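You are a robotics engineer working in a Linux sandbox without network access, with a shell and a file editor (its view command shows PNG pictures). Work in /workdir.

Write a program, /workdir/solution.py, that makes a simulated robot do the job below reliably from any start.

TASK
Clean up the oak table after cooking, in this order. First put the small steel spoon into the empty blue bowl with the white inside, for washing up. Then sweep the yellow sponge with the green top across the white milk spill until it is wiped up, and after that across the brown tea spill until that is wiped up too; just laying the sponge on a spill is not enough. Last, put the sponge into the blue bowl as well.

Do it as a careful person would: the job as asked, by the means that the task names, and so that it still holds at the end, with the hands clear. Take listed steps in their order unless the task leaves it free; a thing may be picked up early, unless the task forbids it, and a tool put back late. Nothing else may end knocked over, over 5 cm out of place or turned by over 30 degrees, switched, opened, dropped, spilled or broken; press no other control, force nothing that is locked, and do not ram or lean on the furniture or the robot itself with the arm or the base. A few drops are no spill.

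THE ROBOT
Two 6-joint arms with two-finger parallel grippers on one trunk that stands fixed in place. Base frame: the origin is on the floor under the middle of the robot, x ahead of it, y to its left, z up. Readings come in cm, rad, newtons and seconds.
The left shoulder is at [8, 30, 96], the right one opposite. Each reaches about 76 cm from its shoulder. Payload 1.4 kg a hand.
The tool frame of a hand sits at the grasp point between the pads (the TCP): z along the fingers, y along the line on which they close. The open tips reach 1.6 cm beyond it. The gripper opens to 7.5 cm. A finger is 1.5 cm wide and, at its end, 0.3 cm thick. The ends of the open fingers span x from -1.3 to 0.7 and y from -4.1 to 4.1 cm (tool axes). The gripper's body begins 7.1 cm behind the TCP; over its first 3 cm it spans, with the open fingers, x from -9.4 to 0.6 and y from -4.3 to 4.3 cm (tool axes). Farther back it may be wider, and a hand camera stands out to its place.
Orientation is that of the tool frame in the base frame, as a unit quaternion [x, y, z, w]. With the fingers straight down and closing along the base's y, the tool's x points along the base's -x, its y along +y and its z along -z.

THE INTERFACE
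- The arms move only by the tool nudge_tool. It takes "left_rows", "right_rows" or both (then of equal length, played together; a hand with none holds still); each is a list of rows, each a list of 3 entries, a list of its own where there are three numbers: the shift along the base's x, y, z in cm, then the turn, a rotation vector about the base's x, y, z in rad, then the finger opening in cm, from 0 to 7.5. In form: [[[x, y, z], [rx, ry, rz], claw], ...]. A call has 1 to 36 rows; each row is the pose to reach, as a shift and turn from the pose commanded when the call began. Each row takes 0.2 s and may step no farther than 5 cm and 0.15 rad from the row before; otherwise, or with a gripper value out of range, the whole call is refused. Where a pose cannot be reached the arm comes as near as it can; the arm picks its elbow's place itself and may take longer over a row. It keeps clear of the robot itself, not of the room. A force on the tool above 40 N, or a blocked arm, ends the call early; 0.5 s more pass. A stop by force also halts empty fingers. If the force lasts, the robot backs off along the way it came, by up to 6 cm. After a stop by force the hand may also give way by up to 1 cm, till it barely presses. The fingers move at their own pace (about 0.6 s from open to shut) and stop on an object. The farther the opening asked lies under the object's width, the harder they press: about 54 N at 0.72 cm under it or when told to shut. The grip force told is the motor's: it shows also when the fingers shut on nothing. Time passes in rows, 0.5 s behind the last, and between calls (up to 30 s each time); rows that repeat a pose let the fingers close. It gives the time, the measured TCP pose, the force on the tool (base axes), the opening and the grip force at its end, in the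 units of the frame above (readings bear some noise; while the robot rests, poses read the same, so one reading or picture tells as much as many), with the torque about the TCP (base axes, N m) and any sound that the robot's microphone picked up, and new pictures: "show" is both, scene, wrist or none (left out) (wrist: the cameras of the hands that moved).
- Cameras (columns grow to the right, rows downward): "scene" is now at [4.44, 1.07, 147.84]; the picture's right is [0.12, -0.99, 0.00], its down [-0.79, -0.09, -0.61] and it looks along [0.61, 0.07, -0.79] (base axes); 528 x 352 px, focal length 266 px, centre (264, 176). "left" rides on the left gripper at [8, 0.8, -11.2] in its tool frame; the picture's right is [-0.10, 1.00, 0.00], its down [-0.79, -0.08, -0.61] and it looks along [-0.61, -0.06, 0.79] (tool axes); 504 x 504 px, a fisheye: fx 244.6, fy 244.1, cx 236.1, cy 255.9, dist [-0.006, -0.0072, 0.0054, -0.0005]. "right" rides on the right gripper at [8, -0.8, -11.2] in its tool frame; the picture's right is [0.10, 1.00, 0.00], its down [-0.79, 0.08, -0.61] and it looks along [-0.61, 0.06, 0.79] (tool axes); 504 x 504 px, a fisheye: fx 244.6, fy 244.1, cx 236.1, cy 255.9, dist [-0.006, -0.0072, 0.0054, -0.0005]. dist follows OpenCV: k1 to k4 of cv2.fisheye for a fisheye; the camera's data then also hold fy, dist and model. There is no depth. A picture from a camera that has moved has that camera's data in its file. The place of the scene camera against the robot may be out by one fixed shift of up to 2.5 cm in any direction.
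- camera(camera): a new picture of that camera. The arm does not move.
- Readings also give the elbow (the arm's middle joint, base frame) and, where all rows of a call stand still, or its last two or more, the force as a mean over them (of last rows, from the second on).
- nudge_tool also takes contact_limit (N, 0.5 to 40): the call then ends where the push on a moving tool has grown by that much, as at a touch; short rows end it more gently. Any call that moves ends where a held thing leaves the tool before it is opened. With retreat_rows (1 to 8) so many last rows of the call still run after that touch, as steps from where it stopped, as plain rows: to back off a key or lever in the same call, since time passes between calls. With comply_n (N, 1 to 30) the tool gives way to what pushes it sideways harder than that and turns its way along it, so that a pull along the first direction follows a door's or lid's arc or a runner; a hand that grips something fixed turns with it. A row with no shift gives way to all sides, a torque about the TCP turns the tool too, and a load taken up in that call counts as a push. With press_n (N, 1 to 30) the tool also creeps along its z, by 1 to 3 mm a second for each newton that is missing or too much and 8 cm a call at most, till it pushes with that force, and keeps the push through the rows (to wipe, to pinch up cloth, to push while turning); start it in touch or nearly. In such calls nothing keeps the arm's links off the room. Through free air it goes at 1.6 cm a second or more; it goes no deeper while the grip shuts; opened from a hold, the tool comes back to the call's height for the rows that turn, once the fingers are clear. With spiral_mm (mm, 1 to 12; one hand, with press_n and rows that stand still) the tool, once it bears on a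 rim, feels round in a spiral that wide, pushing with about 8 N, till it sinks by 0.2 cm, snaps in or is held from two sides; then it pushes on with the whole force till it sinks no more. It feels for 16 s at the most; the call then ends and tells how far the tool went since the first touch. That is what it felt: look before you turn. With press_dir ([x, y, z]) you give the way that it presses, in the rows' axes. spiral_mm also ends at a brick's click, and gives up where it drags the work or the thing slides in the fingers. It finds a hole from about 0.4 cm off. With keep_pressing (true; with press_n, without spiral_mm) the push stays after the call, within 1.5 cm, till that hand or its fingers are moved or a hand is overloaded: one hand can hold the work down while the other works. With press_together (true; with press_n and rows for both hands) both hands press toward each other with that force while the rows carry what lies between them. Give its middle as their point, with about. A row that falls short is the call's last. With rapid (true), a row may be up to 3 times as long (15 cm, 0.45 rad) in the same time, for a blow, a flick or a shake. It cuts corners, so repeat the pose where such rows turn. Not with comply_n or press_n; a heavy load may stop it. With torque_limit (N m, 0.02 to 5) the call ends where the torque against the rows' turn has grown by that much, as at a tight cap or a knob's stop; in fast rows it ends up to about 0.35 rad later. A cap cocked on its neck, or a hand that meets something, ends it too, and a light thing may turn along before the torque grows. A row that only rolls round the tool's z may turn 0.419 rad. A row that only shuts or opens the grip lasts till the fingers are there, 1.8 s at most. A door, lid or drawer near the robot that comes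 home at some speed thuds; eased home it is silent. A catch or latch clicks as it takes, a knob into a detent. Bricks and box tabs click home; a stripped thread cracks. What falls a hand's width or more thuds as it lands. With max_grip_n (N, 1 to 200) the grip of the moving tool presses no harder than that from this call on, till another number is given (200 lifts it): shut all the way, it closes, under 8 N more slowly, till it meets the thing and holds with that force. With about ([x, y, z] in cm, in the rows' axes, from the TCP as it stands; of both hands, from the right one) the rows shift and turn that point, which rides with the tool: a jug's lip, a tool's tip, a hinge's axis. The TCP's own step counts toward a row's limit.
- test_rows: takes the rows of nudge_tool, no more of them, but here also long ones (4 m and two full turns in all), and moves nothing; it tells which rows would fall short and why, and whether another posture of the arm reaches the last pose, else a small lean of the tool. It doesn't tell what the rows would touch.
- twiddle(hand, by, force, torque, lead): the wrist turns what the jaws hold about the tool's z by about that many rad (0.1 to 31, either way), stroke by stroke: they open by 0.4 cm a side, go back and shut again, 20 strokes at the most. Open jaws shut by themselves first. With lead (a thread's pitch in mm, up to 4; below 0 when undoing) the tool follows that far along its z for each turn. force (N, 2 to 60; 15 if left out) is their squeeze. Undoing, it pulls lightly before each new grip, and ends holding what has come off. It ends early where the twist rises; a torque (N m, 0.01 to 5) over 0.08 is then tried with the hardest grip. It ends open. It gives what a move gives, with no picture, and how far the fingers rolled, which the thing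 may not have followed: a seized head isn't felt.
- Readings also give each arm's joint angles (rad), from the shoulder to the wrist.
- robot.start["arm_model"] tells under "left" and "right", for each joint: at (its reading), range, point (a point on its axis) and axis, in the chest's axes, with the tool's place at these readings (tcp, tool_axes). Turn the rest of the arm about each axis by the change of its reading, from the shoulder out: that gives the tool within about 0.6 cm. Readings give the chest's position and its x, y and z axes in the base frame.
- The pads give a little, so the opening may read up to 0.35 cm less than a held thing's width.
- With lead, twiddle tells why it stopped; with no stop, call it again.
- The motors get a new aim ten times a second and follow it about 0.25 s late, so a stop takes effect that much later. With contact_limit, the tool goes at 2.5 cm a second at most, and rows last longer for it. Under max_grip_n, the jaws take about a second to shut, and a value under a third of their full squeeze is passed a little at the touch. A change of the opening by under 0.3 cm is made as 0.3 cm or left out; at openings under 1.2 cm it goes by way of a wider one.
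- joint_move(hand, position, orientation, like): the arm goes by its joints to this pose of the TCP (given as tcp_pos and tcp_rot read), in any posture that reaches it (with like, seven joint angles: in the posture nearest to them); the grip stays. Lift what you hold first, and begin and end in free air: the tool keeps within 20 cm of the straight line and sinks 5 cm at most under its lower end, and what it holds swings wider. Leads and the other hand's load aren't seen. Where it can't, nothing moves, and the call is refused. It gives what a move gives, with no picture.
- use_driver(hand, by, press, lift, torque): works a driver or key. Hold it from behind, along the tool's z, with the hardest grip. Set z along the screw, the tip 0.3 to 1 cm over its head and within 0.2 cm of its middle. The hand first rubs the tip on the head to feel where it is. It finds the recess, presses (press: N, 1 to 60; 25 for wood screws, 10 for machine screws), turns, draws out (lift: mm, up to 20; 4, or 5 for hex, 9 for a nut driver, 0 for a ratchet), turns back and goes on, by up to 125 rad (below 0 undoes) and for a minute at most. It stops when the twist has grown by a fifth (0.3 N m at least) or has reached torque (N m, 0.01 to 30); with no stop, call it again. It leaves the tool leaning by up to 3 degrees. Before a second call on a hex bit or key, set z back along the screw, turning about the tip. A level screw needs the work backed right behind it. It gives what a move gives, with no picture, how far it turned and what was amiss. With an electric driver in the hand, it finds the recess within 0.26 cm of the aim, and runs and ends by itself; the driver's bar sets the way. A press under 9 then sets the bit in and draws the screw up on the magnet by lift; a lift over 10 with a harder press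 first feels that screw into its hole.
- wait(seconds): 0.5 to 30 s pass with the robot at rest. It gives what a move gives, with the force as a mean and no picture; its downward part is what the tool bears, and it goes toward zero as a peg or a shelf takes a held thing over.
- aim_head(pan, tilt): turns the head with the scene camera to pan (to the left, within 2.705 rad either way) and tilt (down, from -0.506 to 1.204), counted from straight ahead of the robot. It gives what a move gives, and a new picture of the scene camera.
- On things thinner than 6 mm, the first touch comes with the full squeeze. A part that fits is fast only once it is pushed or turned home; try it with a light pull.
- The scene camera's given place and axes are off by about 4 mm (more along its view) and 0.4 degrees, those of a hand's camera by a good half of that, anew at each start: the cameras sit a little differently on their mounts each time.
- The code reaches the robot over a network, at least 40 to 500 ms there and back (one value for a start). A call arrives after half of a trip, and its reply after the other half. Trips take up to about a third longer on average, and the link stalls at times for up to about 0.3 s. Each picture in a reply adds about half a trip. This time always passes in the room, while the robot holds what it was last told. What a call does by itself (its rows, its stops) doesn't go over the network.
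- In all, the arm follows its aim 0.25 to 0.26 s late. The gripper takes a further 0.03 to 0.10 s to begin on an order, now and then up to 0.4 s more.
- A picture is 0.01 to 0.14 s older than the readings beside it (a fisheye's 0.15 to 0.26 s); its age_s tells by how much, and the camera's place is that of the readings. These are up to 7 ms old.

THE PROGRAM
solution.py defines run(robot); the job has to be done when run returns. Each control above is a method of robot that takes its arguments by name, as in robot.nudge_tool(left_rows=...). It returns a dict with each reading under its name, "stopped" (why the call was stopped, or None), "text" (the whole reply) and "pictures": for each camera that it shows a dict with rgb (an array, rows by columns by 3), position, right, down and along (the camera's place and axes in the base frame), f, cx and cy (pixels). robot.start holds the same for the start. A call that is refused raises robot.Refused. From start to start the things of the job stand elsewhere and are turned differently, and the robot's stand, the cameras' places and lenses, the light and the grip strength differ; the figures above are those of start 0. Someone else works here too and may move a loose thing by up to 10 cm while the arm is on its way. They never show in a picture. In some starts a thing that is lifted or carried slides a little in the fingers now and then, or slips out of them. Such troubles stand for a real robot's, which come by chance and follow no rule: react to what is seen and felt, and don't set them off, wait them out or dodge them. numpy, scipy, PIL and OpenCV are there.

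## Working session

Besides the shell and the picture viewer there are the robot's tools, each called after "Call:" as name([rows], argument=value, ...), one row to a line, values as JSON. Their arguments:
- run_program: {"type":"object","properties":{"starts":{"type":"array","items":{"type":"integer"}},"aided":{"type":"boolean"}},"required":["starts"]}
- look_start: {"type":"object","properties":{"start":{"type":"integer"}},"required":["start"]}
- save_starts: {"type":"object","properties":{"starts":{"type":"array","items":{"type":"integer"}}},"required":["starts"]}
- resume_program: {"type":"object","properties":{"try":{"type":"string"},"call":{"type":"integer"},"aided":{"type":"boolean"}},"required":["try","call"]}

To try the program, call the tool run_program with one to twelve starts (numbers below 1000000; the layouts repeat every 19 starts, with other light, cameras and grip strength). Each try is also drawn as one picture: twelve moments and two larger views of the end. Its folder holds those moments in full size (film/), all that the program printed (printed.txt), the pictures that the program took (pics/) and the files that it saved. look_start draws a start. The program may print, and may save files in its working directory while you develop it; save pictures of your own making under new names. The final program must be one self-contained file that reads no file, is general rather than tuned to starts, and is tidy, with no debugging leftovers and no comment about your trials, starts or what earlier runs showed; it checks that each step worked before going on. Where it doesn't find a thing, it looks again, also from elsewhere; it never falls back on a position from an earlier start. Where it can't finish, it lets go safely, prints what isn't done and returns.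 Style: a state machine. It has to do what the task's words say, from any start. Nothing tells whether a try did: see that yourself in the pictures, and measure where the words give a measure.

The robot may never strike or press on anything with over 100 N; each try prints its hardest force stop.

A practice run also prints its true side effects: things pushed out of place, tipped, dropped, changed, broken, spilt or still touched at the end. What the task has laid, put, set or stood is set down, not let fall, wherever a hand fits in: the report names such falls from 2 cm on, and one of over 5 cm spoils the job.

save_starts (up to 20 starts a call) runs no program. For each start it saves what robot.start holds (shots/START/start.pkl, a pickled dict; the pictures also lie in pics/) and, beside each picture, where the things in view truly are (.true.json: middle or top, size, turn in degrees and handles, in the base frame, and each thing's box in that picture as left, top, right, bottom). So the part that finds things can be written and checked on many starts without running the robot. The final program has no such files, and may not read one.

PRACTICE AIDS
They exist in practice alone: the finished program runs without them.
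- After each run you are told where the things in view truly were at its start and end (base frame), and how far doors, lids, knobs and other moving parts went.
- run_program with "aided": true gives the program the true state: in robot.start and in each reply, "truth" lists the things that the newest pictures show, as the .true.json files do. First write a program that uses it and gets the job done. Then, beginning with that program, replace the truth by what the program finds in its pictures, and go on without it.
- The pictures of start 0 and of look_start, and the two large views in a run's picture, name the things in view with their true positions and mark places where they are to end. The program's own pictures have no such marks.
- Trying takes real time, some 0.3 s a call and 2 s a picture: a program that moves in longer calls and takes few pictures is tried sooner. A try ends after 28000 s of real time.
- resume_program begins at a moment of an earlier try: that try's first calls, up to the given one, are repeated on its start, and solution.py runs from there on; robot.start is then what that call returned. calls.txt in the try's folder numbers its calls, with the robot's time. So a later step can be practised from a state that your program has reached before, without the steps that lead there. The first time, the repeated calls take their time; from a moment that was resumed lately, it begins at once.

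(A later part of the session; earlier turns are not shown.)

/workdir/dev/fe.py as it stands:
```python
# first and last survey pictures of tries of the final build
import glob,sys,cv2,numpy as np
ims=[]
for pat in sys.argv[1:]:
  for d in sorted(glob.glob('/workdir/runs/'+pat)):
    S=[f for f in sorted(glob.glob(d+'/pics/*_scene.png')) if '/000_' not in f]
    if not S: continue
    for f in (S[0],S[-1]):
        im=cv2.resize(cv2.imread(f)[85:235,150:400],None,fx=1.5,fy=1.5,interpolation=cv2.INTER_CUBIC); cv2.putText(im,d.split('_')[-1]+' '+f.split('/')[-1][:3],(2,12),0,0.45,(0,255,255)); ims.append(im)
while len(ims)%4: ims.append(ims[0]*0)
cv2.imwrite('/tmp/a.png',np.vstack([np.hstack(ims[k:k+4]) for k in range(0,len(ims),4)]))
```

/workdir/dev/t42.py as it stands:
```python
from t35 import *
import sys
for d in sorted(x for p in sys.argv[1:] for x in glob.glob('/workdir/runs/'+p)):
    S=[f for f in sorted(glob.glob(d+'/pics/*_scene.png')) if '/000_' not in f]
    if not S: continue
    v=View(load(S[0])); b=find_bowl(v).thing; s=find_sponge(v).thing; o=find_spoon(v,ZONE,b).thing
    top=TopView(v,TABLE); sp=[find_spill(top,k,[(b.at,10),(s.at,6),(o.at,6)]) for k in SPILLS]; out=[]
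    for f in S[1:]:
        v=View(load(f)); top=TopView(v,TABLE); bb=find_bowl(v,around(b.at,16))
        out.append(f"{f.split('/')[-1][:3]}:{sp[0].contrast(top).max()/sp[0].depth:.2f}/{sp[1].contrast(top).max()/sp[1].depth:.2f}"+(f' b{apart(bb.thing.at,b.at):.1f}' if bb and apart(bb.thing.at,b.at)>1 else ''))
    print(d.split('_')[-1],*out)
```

Call:
run_program(starts=[100,101,102,104,105,106,107,108,109,110,111,112])

```text
start 100: the program ran to its end; ended at 307 s after 156 calls; force stops 0; side effects: none; picture: runs/046_start100/film.png
truly, at the start (base frame, cm): steel spice spoon middle [44.3, -17.2, 85.6], turned 145.0 degrees; cereal bowl middle [58.0, -35.8, 88.4], turned -55.0 degrees; sponge middle [40.1, 5.9, 86.6]; salt cup middle [65.6, 35.2, 86.8], turned -90.0 degrees; red chilli powder cup middle [69.0, 28.3, 86.8], turned -90.0 degrees; round steel masala box middle [71.1, 34.3, 86.7], turned -90.0 degrees; turmeric cup middle [69.8, 41.1, 86.8], turned -90.0 degrees; long dried red chilli middle [73.9, -31.5, 85.5], turned -90.0 degrees; coriander powder cup middle [75.7, 29.6, 86.8], turned -90.0 degrees; dry mango powder cup middle [75.6, 37.0, 86.8], turned -90.0 degrees; wooden tikki presser middle [68.0, -53.5, 90.8], turned -90.0 degrees
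truly, at the end (base frame, cm): steel spice spoon middle [55.3, -35.6, 89.5], turned 173.0 degrees; cereal bowl middle [58.0, -35.8, 88.4], turned -55.0 degrees; sponge middle [59.0, -35.6, 90.8]; salt cup middle [65.6, 35.2, 86.8], turned -90.0 degrees; wooden tikki presser middle [68.0, -53.5, 90.8], turned -90.0 degrees
All is done.

start 101: the program ran to its end; ended at 319 s after 168 calls; force stops 0; side effects: none; picture: runs/046_start101/film.png
truly, at the start (base frame, cm): steel spice spoon middle [39.1, -7.1, 85.6], turned -85.0 degrees; cereal bowl middle [55.9, -34.7, 88.4], turned -158.0 degrees; sponge middle [50.7, 5.2, 86.6]; salt cup middle [70.6, 40.2, 86.8], turned -90.0 degrees; red chilli powder cup middle [74.0, 33.3, 86.8], turned -90.0 degrees; round steel masala box middle [76.1, 39.3, 86.7], turned -90.0 degrees; wooden tikki presser middle [73.0, -48.5, 90.8], turned -90.0 degrees; turmeric cup middle [74.8, 46.1, 86.8], turned -90.0 degrees; long dried red chilli middle [78.9, -26.5, 85.5], turned -90.0 degrees; coriander powder cup middle [80.7, 34.6, 86.8], turned -90.0 degrees; dry mango powder cup middle [80.6, 42.0, 86.8], turned -90.0 degrees
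truly, at the end (base frame, cm): steel spice spoon middle [53.2, -34.1, 89.5], turned 170.0 degrees; cereal bowl middle [55.9, -34.7, 88.4], turned -158.0 degrees; sponge middle [56.6, -34.5, 90.5]
Setback: the spoon has moved.
All is done.

start 102: the program ran to its end; ended at 291 s after 143 calls; force stops 0; side effects: none; picture: runs/046_start102/film.png
truly, at the start (base frame, cm): steel spice spoon middle [33.6, -15.2, 85.6], turned -82.0 degrees; cereal bowl middle [49.5, -13.8, 88.4], turned 71.0 degrees; sponge middle [40.4, 10.6, 86.6]; red chilli powder cup middle [64.0, 38.3, 86.8], turned -90.0 degrees; salt cup middle [60.6, 45.2, 86.8], turned -90.0 degrees; wooden tikki presser middle [63.0, -43.5, 90.8], turned -90.0 degrees; long dried red chilli middle [68.9, -21.5, 85.5], turned -90.0 degrees; round steel masala box middle [66.1, 44.3, 86.7], turned -90.0 degrees; coriander powder cup middle [70.7, 39.6, 86.8], turned -90.0 degrees; turmeric cup middle [64.8, 51.1, 86.8], turned -90.0 degrees; dry mango powder cup middle [70.6, 47.0, 86.8], turned -90.0 degrees; curled dried red chilli middle [79.3, -21.4, 85.7], turned -90.0 degrees; round wooden board middle [68.0, -61.0, 86.0], turned -70.0 degrees; boiled round knobbed arbi middle [77.5, 9.2, 88.4]; leaf-shaped steel bowl middle [78.0, 9.8, 87.6], turned -90.0 degrees; boiled oval cream arbi middle [80.3, 13.4, 87.1]
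truly, at the end (base frame, cm): steel spice spoon middle [47.0, -14.7, 89.5], turned -161.0 degrees; cereal bowl middle [49.5, -13.8, 88.4], turned 71.0 degrees; sponge middle [50.0, -13.7, 90.5]; salt cup middle [60.6, 45.2, 86.8], turned -90.0 degrees; wooden tikki presser middle [63.0, -43.5, 90.8], turned -90.0 degrees; red chilli powder cup middle [64.0, 38.3, 86.8], turned -90.0 degrees; turmeric cup middle [64.8, 51.1, 86.8], turned -90.0 degrees; round steel masala box middle [66.1, 44.3, 86.7], turned -90.0 degrees
All is done.

start 104: the program ran to its end; ended at 260 s after 140 calls; force stops 0; side effects: none; picture: runs/046_start104/film.png
truly, at the start (base frame, cm): steel spice spoon middle [34.1, -3.1, 85.6], turned -117.0 degrees; cereal bowl middle [52.0, -23.8, 88.4], turned 175.0 degrees; sponge middle [31.8, 11.8, 86.6]; red chilli powder cup middle [64.0, 38.3, 86.8], turned -90.0 degrees; salt cup middle [60.6, 45.2, 86.8], turned -90.0 degrees; round steel masala box middle [66.1, 44.3, 86.7], turned -90.0 degrees; coriander powder cup middle [70.7, 39.6, 86.8], turned -90.0 degrees; turmeric cup middle [64.8, 51.1, 86.8], turned -90.0 degrees; dry mango powder cup middle [70.6, 47.0, 86.8], turned -90.0 degrees; wooden tikki presser middle [63.0, -43.5, 90.8], turned -90.0 degrees; long dried red chilli middle [68.9, -21.5, 85.5], turned -90.0 degrees; boiled round knobbed arbi middle [77.5, 9.2, 88.4]; leaf-shaped steel bowl middle [78.0, 9.8, 87.6], turned -90.0 degrees; boiled oval cream arbi middle [80.3, 13.4, 87.1]; boiled long tapered arbi middle [79.6, 11.0, 86.5]
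truly, at the end (base frame, cm): steel spice spoon middle [48.8, -24.3, 89.6], turned -165.0 degrees; cereal bowl middle [52.0, -23.8, 88.4], turned 175.0 degrees; sponge middle [52.6, -24.0, 90.5]; salt cup middle [60.6, 45.2, 86.8], turned -90.0 degrees; wooden tikki presser middle [63.0, -43.5, 90.8], turned -90.0 degrees; red chilli powder cup middle [64.0, 38.3, 86.8], turned -90.0 degrees; turmeric cup middle [64.8, 51.1, 86.8], turned -90.0 degrees; round steel masala box middle [66.1, 44.3, 86.7], turned -90.0 degrees
truly, parts that move: hob's higher key slides from 0 (shut) to 2 (open) mm: -0 at the start, -0 to -0 on the way, -0 at the end
All is done.

start 105: the program ran to its end; ended at 402 s after 169 calls; force stops 0; side effects: none; picture: runs/046_start105/film.png
truly, at the start (base frame, cm): steel spice spoon middle [34.8, -5.5, 85.6], turned 153.0 degrees; cereal bowl middle [47.7, -29.1, 88.4], turned -7.0 degrees; sponge middle [37.8, 17.4, 86.6]; red chilli powder cup middle [64.0, 38.3, 86.8], turned -90.0 degrees; salt cup middle [60.6, 45.2, 86.8], turned -90.0 degrees; round steel masala box middle [66.1, 44.3, 86.7], turned -90.0 degrees; coriander powder cup middle [70.7, 39.6, 86.8], turned -90.0 degrees; turmeric cup middle [64.8, 51.1, 86.8], turned -90.0 degrees; wooden tikki presser middle [63.0, -43.5, 90.8], turned -90.0 degrees; dry mango powder cup middle [70.6, 47.0, 86.8], turned -90.0 degrees; long dried red chilli middle [68.9, -21.5, 85.5], turned -90.0 degrees; boiled round knobbed arbi middle [77.5, 9.2, 88.4]; leaf-shaped steel bowl middle [78.0, 9.8, 87.6], turned -90.0 degrees; boiled oval cream arbi middle [80.3, 13.4, 87.1]; boiled long tapered arbi middle [79.6, 11.0, 86.5]
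truly, at the end (base frame, cm): steel spice spoon middle [45.0, -29.2, 89.5], turned -179.0 degrees; cereal bowl middle [47.7, -29.1, 88.4], turned -7.0 degrees; sponge middle [48.0, -29.2, 90.4]; salt cup middle [60.6, 45.2, 86.8], turned -90.0 degrees; wooden tikki presser middle [63.0, -43.5, 90.8], turned -90.0 degrees; red chilli powder cup middle [64.0, 38.3, 86.8], turned -90.0 degrees; turmeric cup middle [64.8, 51.1, 86.8], turned -90.0 degrees; round steel masala box middle [66.1, 44.3, 86.7], turned -90.0 degrees
Setback: the spoon has moved.
Setback: the spoon slipped out of the right hand.
All is done.

start 106: the program ran to its end; ended at 277 s after 156 calls; force stops 0; side effects: none; picture: runs/046_start106/film.png
truly, at the start (base frame, cm): steel spice spoon middle [42.1, 4.5, 85.5], turned 180.0 degrees; cereal bowl middle [51.4, -23.5, 88.4], turned -18.0 degrees; sponge middle [51.4, 16.9, 86.6]; red chilli powder cup middle [74.0, 48.3, 86.8], turned -90.0 degrees; salt cup middle [70.6, 55.2, 86.8], turned -90.0 degrees; wooden tikki presser middle [73.0, -33.5, 90.8], turned -90.0 degrees; round steel masala box middle [76.1, 54.3, 86.7], turned -90.0 degrees
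truly, at the end (base frame, cm): steel spice spoon middle [48.3, -23.9, 89.6], turned -169.0 degrees; cereal bowl middle [51.4, -23.5, 88.4], turned -18.0 degrees; sponge middle [52.3, -23.7, 90.7]
All is done.

start 107: the program ran to its end; ended at 333 s after 161 calls; force stops 0; side effects: none; picture: runs/046_start107/film.png
truly, at the start (base frame, cm): steel spice spoon middle [40.0, -13.1, 85.6], turned 153.0 degrees; cereal bowl middle [48.2, -33.6, 88.4], turned -63.0 degrees; sponge middle [39.6, 3.4, 86.6]; salt cup middle [60.6, 35.2, 86.8], turned -90.0 degrees; red chilli powder cup middle [64.0, 28.3, 86.8], turned -90.0 degrees; round steel masala box middle [66.1, 34.3, 86.7], turned -90.0 degrees; turmeric cup middle [64.8, 41.1, 86.8], turned -90.0 degrees; coriander powder cup middle [70.7, 29.6, 86.8], turned -90.0 degrees; dry mango powder cup middle [70.6, 37.0, 86.8], turned -90.0 degrees; long dried red chilli middle [68.9, -31.5, 85.5], turned -90.0 degrees; wooden tikki presser middle [63.0, -53.5, 90.8], turned -90.0 degrees; hob's higher key middle [75.0, 52.5, 90.8], slid to -0.0 (shut 0.0, open 0.2); hob's lower key middle [75.0, 57.5, 90.8], slid to -0.0 (shut 0.0, open 0.2)
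truly, at the end (base frame, cm): steel spice spoon middle [49.8, -25.6, 89.5], turned -168.0 degrees; cereal bowl middle [52.4, -24.9, 88.4], turned -59.0 degrees; sponge middle [52.8, -24.9, 90.4]; salt cup middle [60.6, 35.2, 86.8], turned -90.0 degrees; wooden tikki presser middle [63.0, -53.5, 90.8], turned -90.0 degrees; turmeric cup middle [64.8, 41.1, 86.8], turned -90.0 degrees; red chilli powder cup middle [64.0, 28.3, 86.8], turned -90.0 degrees; round steel masala box middle [66.1, 34.3, 86.7], turned -90.0 degrees
truly, parts that move: hob's higher key slides from 0 (shut) to 2 (open) mm: -0 at the start, -0 to -0 on the way, -0 at the end; hob's lower key slides from 0 (shut) to 2 (open) mm: -0 at the start, -0 to -0 on the way, -0 at the end
Setback: the spoon slipped out of the right hand.
All is done.

start 108: the program ran to its end; ended at 311 s after 150 calls; force stops 0; side effects: none; picture: runs/046_start108/film.png
truly, at the start (base frame, cm): steel spice spoon middle [34.5, -15.1, 85.6], turned -100.0 degrees; cereal bowl middle [52.2, -23.3, 88.4], turned 54.0 degrees; sponge middle [41.6, 13.4, 86.6]; salt cup middle [65.6, 45.2, 86.8], turned -90.0 degrees; red chilli powder cup middle [69.0, 38.3, 86.8], turned -90.0 degrees; round steel masala box middle [71.1, 44.3, 86.7], turned -90.0 degrees; turmeric cup middle [69.8, 51.1, 86.8], turned -90.0 degrees; coriander powder cup middle [75.7, 39.6, 86.8], turned -90.0 degrees; wooden tikki presser middle [68.0, -43.5, 90.8], turned -90.0 degrees; dry mango powder cup middle [75.6, 47.0, 86.8], turned -90.0 degrees; long dried red chilli middle [73.9, -21.5, 85.5], turned -90.0 degrees
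truly, at the end (base frame, cm): steel spice spoon middle [49.1, -23.9, 89.6], turned -168.0 degrees; cereal bowl middle [52.2, -23.3, 88.4], turned 54.0 degrees; sponge middle [52.5, -23.3, 90.3]; salt cup middle [65.6, 45.2, 86.8], turned -90.0 degrees; wooden tikki presser middle [68.0, -43.5, 90.8], turned -90.0 degrees; red chilli powder cup middle [69.0, 38.3, 86.8], turned -90.0 degrees
All is done.

start 109: the program ran to its end; ended at 267 s after 143 calls; force stops 0; side effects: none; picture: runs/046_start109/film.png
truly, at the start (base frame, cm): steel spice spoon middle [38.2, -5.5, 85.6], turned -146.0 degrees; cereal bowl middle [51.7, -32.5, 88.4], turned 101.0 degrees; sponge middle [39.6, 17.0, 86.6]; salt cup middle [60.6, 40.2, 86.8], turned -90.0 degrees; red chilli powder cup middle [64.0, 33.3, 86.8], turned -90.0 degrees; round steel masala box middle [66.1, 39.3, 86.7], turned -90.0 degrees; turmeric cup middle [64.8, 46.1, 86.8], turned -90.0 degrees; coriander powder cup middle [70.7, 34.6, 86.8], turned -90.0 degrees; dry mango powder cup middle [70.6, 42.0, 86.8], turned -90.0 degrees; wooden tikki presser middle [63.0, -48.5, 90.8], turned -90.0 degrees; long dried red chilli middle [68.9, -26.5, 85.5], turned -90.0 degrees; hob's higher key middle [75.0, 57.5, 90.8], slid to -0.0 (shut 0.0, open 0.2)
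truly, at the end (base frame, cm): steel spice spoon middle [48.6, -32.2, 89.6], turned 179.0 degrees; cereal bowl middle [51.7, -32.5, 88.4], turned 101.0 degrees; sponge middle [52.4, -32.9, 90.6]; salt cup middle [60.6, 40.2, 86.8], turned -90.0 degrees; wooden tikki presser middle [63.0, -48.5, 90.8], turned -90.0 degrees; turmeric cup middle [64.8, 46.1, 86.8], turned -90.0 degrees; red chilli powder cup middle [64.0, 33.3, 86.8], turned -90.0 degrees; round steel masala box middle [66.1, 39.3, 86.7], turned -90.0 degrees
truly, parts that move: hob's higher key slides from 0 (shut) to 2 (open) mm: -0 at the start, -0 to -0 on the way, -0 at the end
All is done.

start 110: the program ran to its end; ended at 327 s after 157 calls; force stops 0; side effects: none; picture: runs/046_start110/film.png
truly, at the start (base frame, cm): steel spice spoon middle [34.2, -5.9, 85.6], turned -81.0 degrees; cereal bowl middle [59.9, -25.7, 88.4], turned 93.0 degrees; sponge middle [45.7, 21.2, 86.6]; salt cup middle [65.6, 40.2, 86.8], turned -90.0 degrees; red chilli powder cup middle [69.0, 33.3, 86.8], turned -90.0 degrees; round steel masala box middle [71.1, 39.3, 86.7], turned -90.0 degrees; long dried red chilli middle [73.9, -26.5, 85.5], turned -90.0 degrees; wooden tikki presser middle [68.0, -48.5, 90.8], turned -90.0 degrees; turmeric cup middle [69.8, 46.1, 86.8], turned -90.0 degrees; coriander powder cup middle [75.7, 34.6, 86.8], turned -90.0 degrees; dry mango powder cup middle [75.6, 42.0, 86.8], turned -90.0 degrees
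truly, at the end (base frame, cm): steel spice spoon middle [56.9, -26.0, 89.6], turned -167.0 degrees; cereal bowl middle [59.9, -25.7, 88.4], turned 93.0 degrees; sponge middle [60.8, -26.0, 90.7]; salt cup middle [65.6, 40.2, 86.8], turned -90.0 degrees; wooden tikki presser middle [68.0, -48.5, 90.8], turned -90.0 degrees
All is done.

start 111: the program ran to its end; ended at 302 s after 152 calls; force stops 0; side effects: none; picture: runs/046_start111/film.png
truly, at the start (base frame, cm): steel spice spoon middle [41.9, -7.7, 85.6], turned 108.0 degrees; cereal bowl middle [49.6, -30.2, 88.4], turned 36.0 degrees; sponge middle [47.7, 24.0, 86.6]; salt cup middle [70.6, 45.2, 86.8], turned -90.0 degrees; red chilli powder cup middle [74.0, 38.3, 86.8], turned -90.0 degrees; round steel masala box middle [76.1, 44.3, 86.7], turned -90.0 degrees; turmeric cup middle [74.8, 51.1, 86.8], turned -90.0 degrees; coriander powder cup middle [80.7, 39.6, 86.8], turned -90.0 degrees; dry mango powder cup middle [80.6, 47.0, 86.8], turned -90.0 degrees; wooden tikki presser middle [73.0, -43.5, 90.8], turned -90.0 degrees
truly, at the end (base frame, cm): steel spice spoon middle [52.9, -30.1, 89.7], turned -1.0 degrees; cereal bowl middle [49.6, -30.2, 88.4], turned 36.0 degrees; sponge middle [49.6, -30.1, 90.3]
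All is done.

start 112: the program ran to its end; ended at 53 s after 20 calls; force stops 0; side effects: sponge was laid on the spill, not wiped over it; picture: runs/046_start112/film.png
truly, at the start (base frame, cm): steel spice spoon middle [62.1, -11.0, 85.6], turned -2.0 degrees; cereal bowl middle [49.2, -25.5, 88.4], turned -9.0 degrees; sponge middle [40.8, 3.7, 86.6]; salt cup middle [70.6, 40.2, 86.8], turned -90.0 degrees; red chilli powder cup middle [74.0, 33.3, 86.8], turned -90.0 degrees; round steel masala box middle [76.1, 39.3, 86.7], turned -90.0 degrees; turmeric cup middle [74.8, 46.1, 86.8], turned -90.0 degrees; coriander powder cup middle [80.7, 34.6, 86.8], turned -90.0 degrees; dry mango powder cup middle [80.6, 42.0, 86.8], turned -90.0 degrees
truly, at the end (base frame, cm): steel spice spoon middle [65.3, -11.3, 85.6], turned -2.0 degrees; cereal bowl middle [49.2, -25.5, 88.4], turned -9.0 degrees; sponge middle [40.8, 3.7, 86.6]
Setback: the spoon slipped out of the right hand.
Stopped, since neither hand can get at the spoon. Not done: put the spoon into the bowl; wipe up the milk; wipe up the tea; put the sponge into the bowl.
```

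```bash
cd /workdir; md5sum solution.py dev/final_v3.txt; wc -l solution.py; cd dev; python3 fe.py '046_*'; python3 t42.py '046_*'
```

```text
157ff6b04779a98ca079e5952217cb29  solution.py
157ff6b04779a98ca079e5952217cb29  dev/final_v3.txt
1441 solution.py
start100 038:1.06/1.13 100:0.12/0.91 156:0.16/0.14 187:0.17/0.18
start101 017:1.00/1.09 056:1.00/1.11 113:0.13/1.07 168:0.12/0.13 199:0.11/0.11
start102 035:1.00/1.23 089:0.11/0.95 144:0.11/0.11 173:0.10/0.15
start104 037:0.98/1.05 092:0.11/0.91 141:0.10/0.14 169:0.08/0.20
start105 017:1.00/1.17 039:1.00/1.21 074:1.01/1.19 124:0.11/0.91 174:0.08/0.11 203:0.08/0.14
start106 040:1.02/1.08 099:0.12/0.89 156:0.13/0.08 186:0.11/0.05
start107 023:1.01/1.11 b9.6 057:1.01/1.09 b9.6 110:0.12/0.91 b9.6 165:0.13/0.17 b9.6 195:0.11/0.16 b9.6
start108 042:1.00/1.12 096:0.08/0.89 151:0.12/0.17 182:0.07/0.07
start109 037:1.01/1.02 088:0.08/0.86 143:0.10/0.16 171:0.11/0.17
start110 043:1.00/1.04 099:0.11/0.85 152:2.27/0.14 189:0.12/0.13
start111 042:1.04/1.10 098:0.13/0.89 151:0.13/0.10 182:0.10/0.10
start112 027:1.01/0.88
```

View /tmp/a.png

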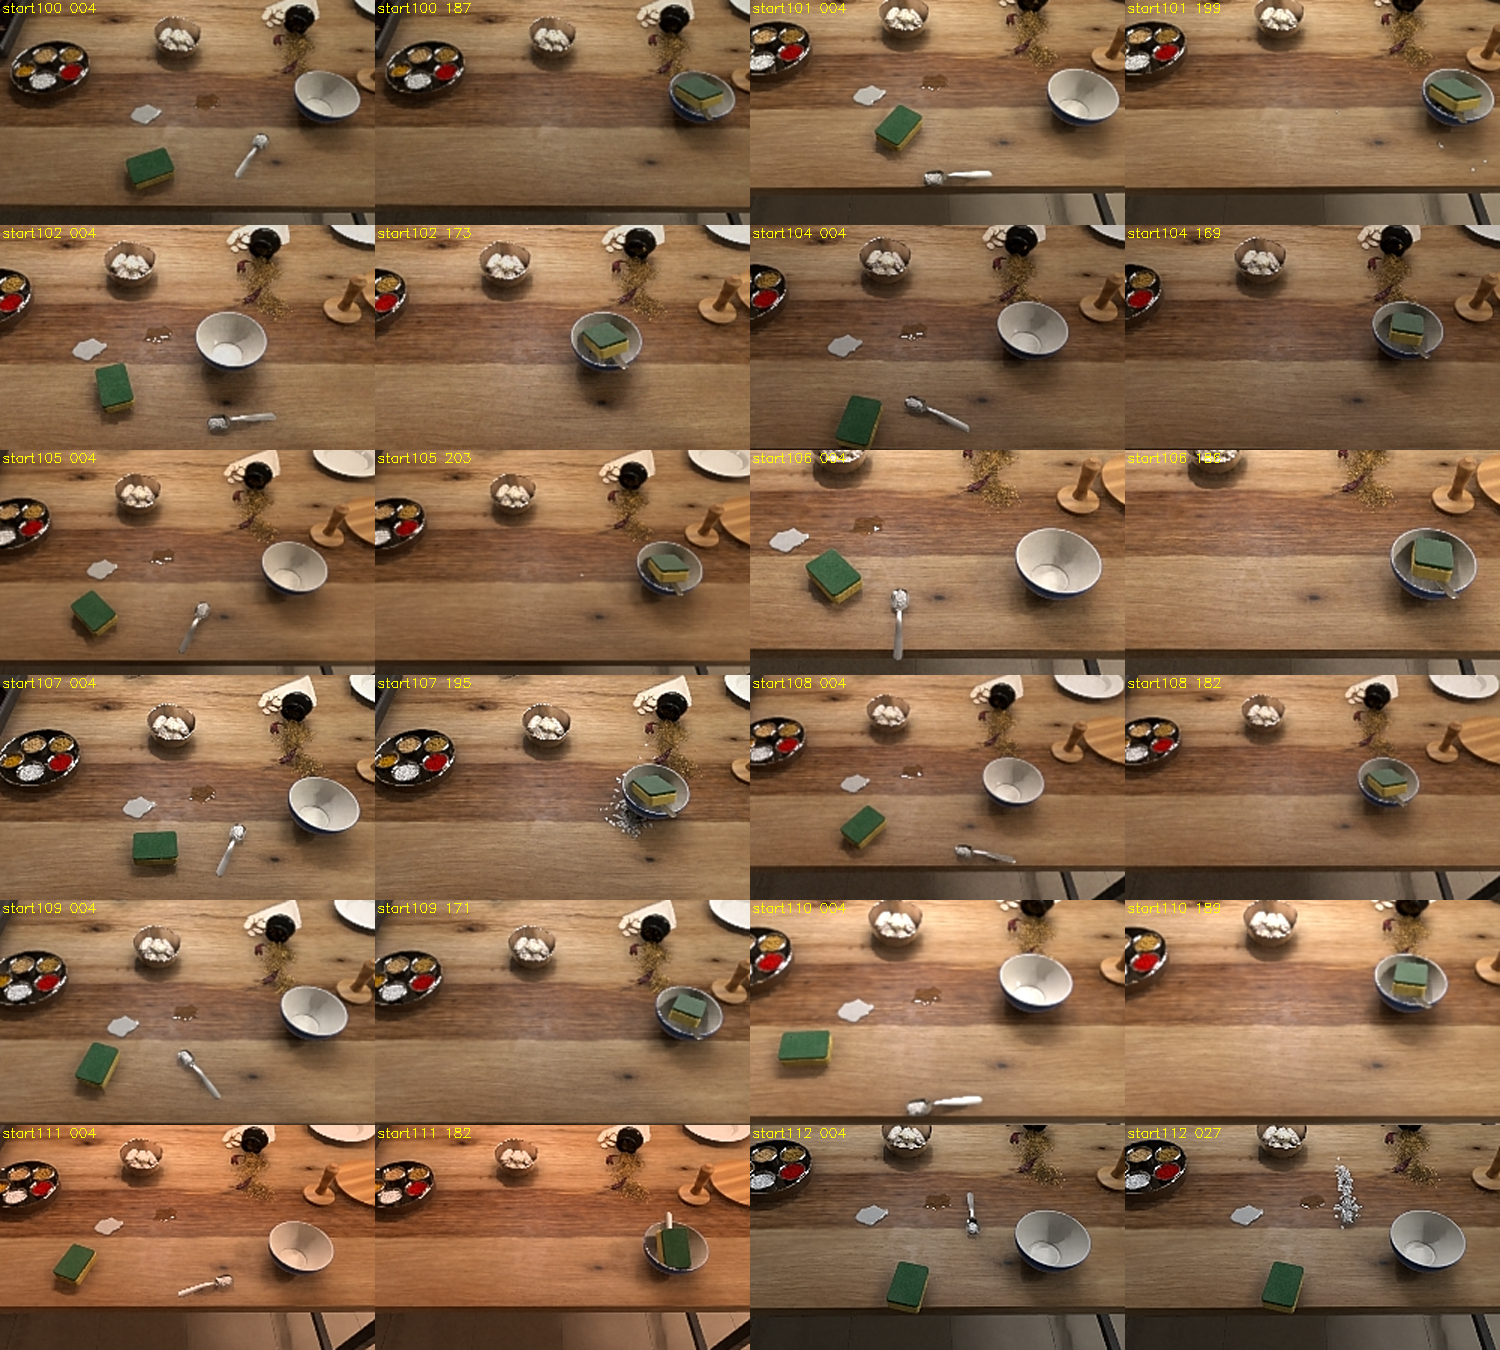

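```bash
cd /workdir; ls runs | tail -14; ls runs/046_start112 runs/046_start112/pics; cat runs/046_start112/printed.txt; cat runs/046_start112/calls.txt
```

```text
045_start98
045_start99
046_start100
046_start101
046_start102
046_start104
046_start105
046_start106
046_start107
046_start108
046_start109
046_start110
046_start111
046_start112
runs/046_start112:
calls.txt
film
film.png
pics
printed.txt
solution.py

runs/046_start112/pics:
000_left.json
000_left.png
000_right.json
000_right.png
000_scene.json
000_scene.png
004_scene.json
004_scene.png
007_right.json
007_right.png
011_right.json
011_right.png
027_scene.json
027_scene.png
Setback: the spoon slipped out of the right hand.
Stopped, since neither hand can get at the spoon. Not done: put the spoon into the bowl; wipe up the milk; wipe up the tea; put the sponge into the bowl.
1 4.0 s nudge_tool
2 7.2 s nudge_tool
3 8.4 s aim_head
4 16.7 s nudge_tool
5 16.9 s camera
6 20.6 s nudge_tool
7 21.9 s nudge_tool
8 22.1 s camera
9 25.5 s nudge_tool
10 26.6 s nudge_tool
11 27.8 s nudge_tool
12 28.9 s nudge_tool
13 31.2 s nudge_tool
14 36.5 s nudge_tool
15 38.3 s nudge_tool
16 40.4 s nudge_tool
17 42.3 s nudge_tool
18 44.4 s nudge_tool
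19 51.8 s nudge_tool
20 53.0 s aim_head
```

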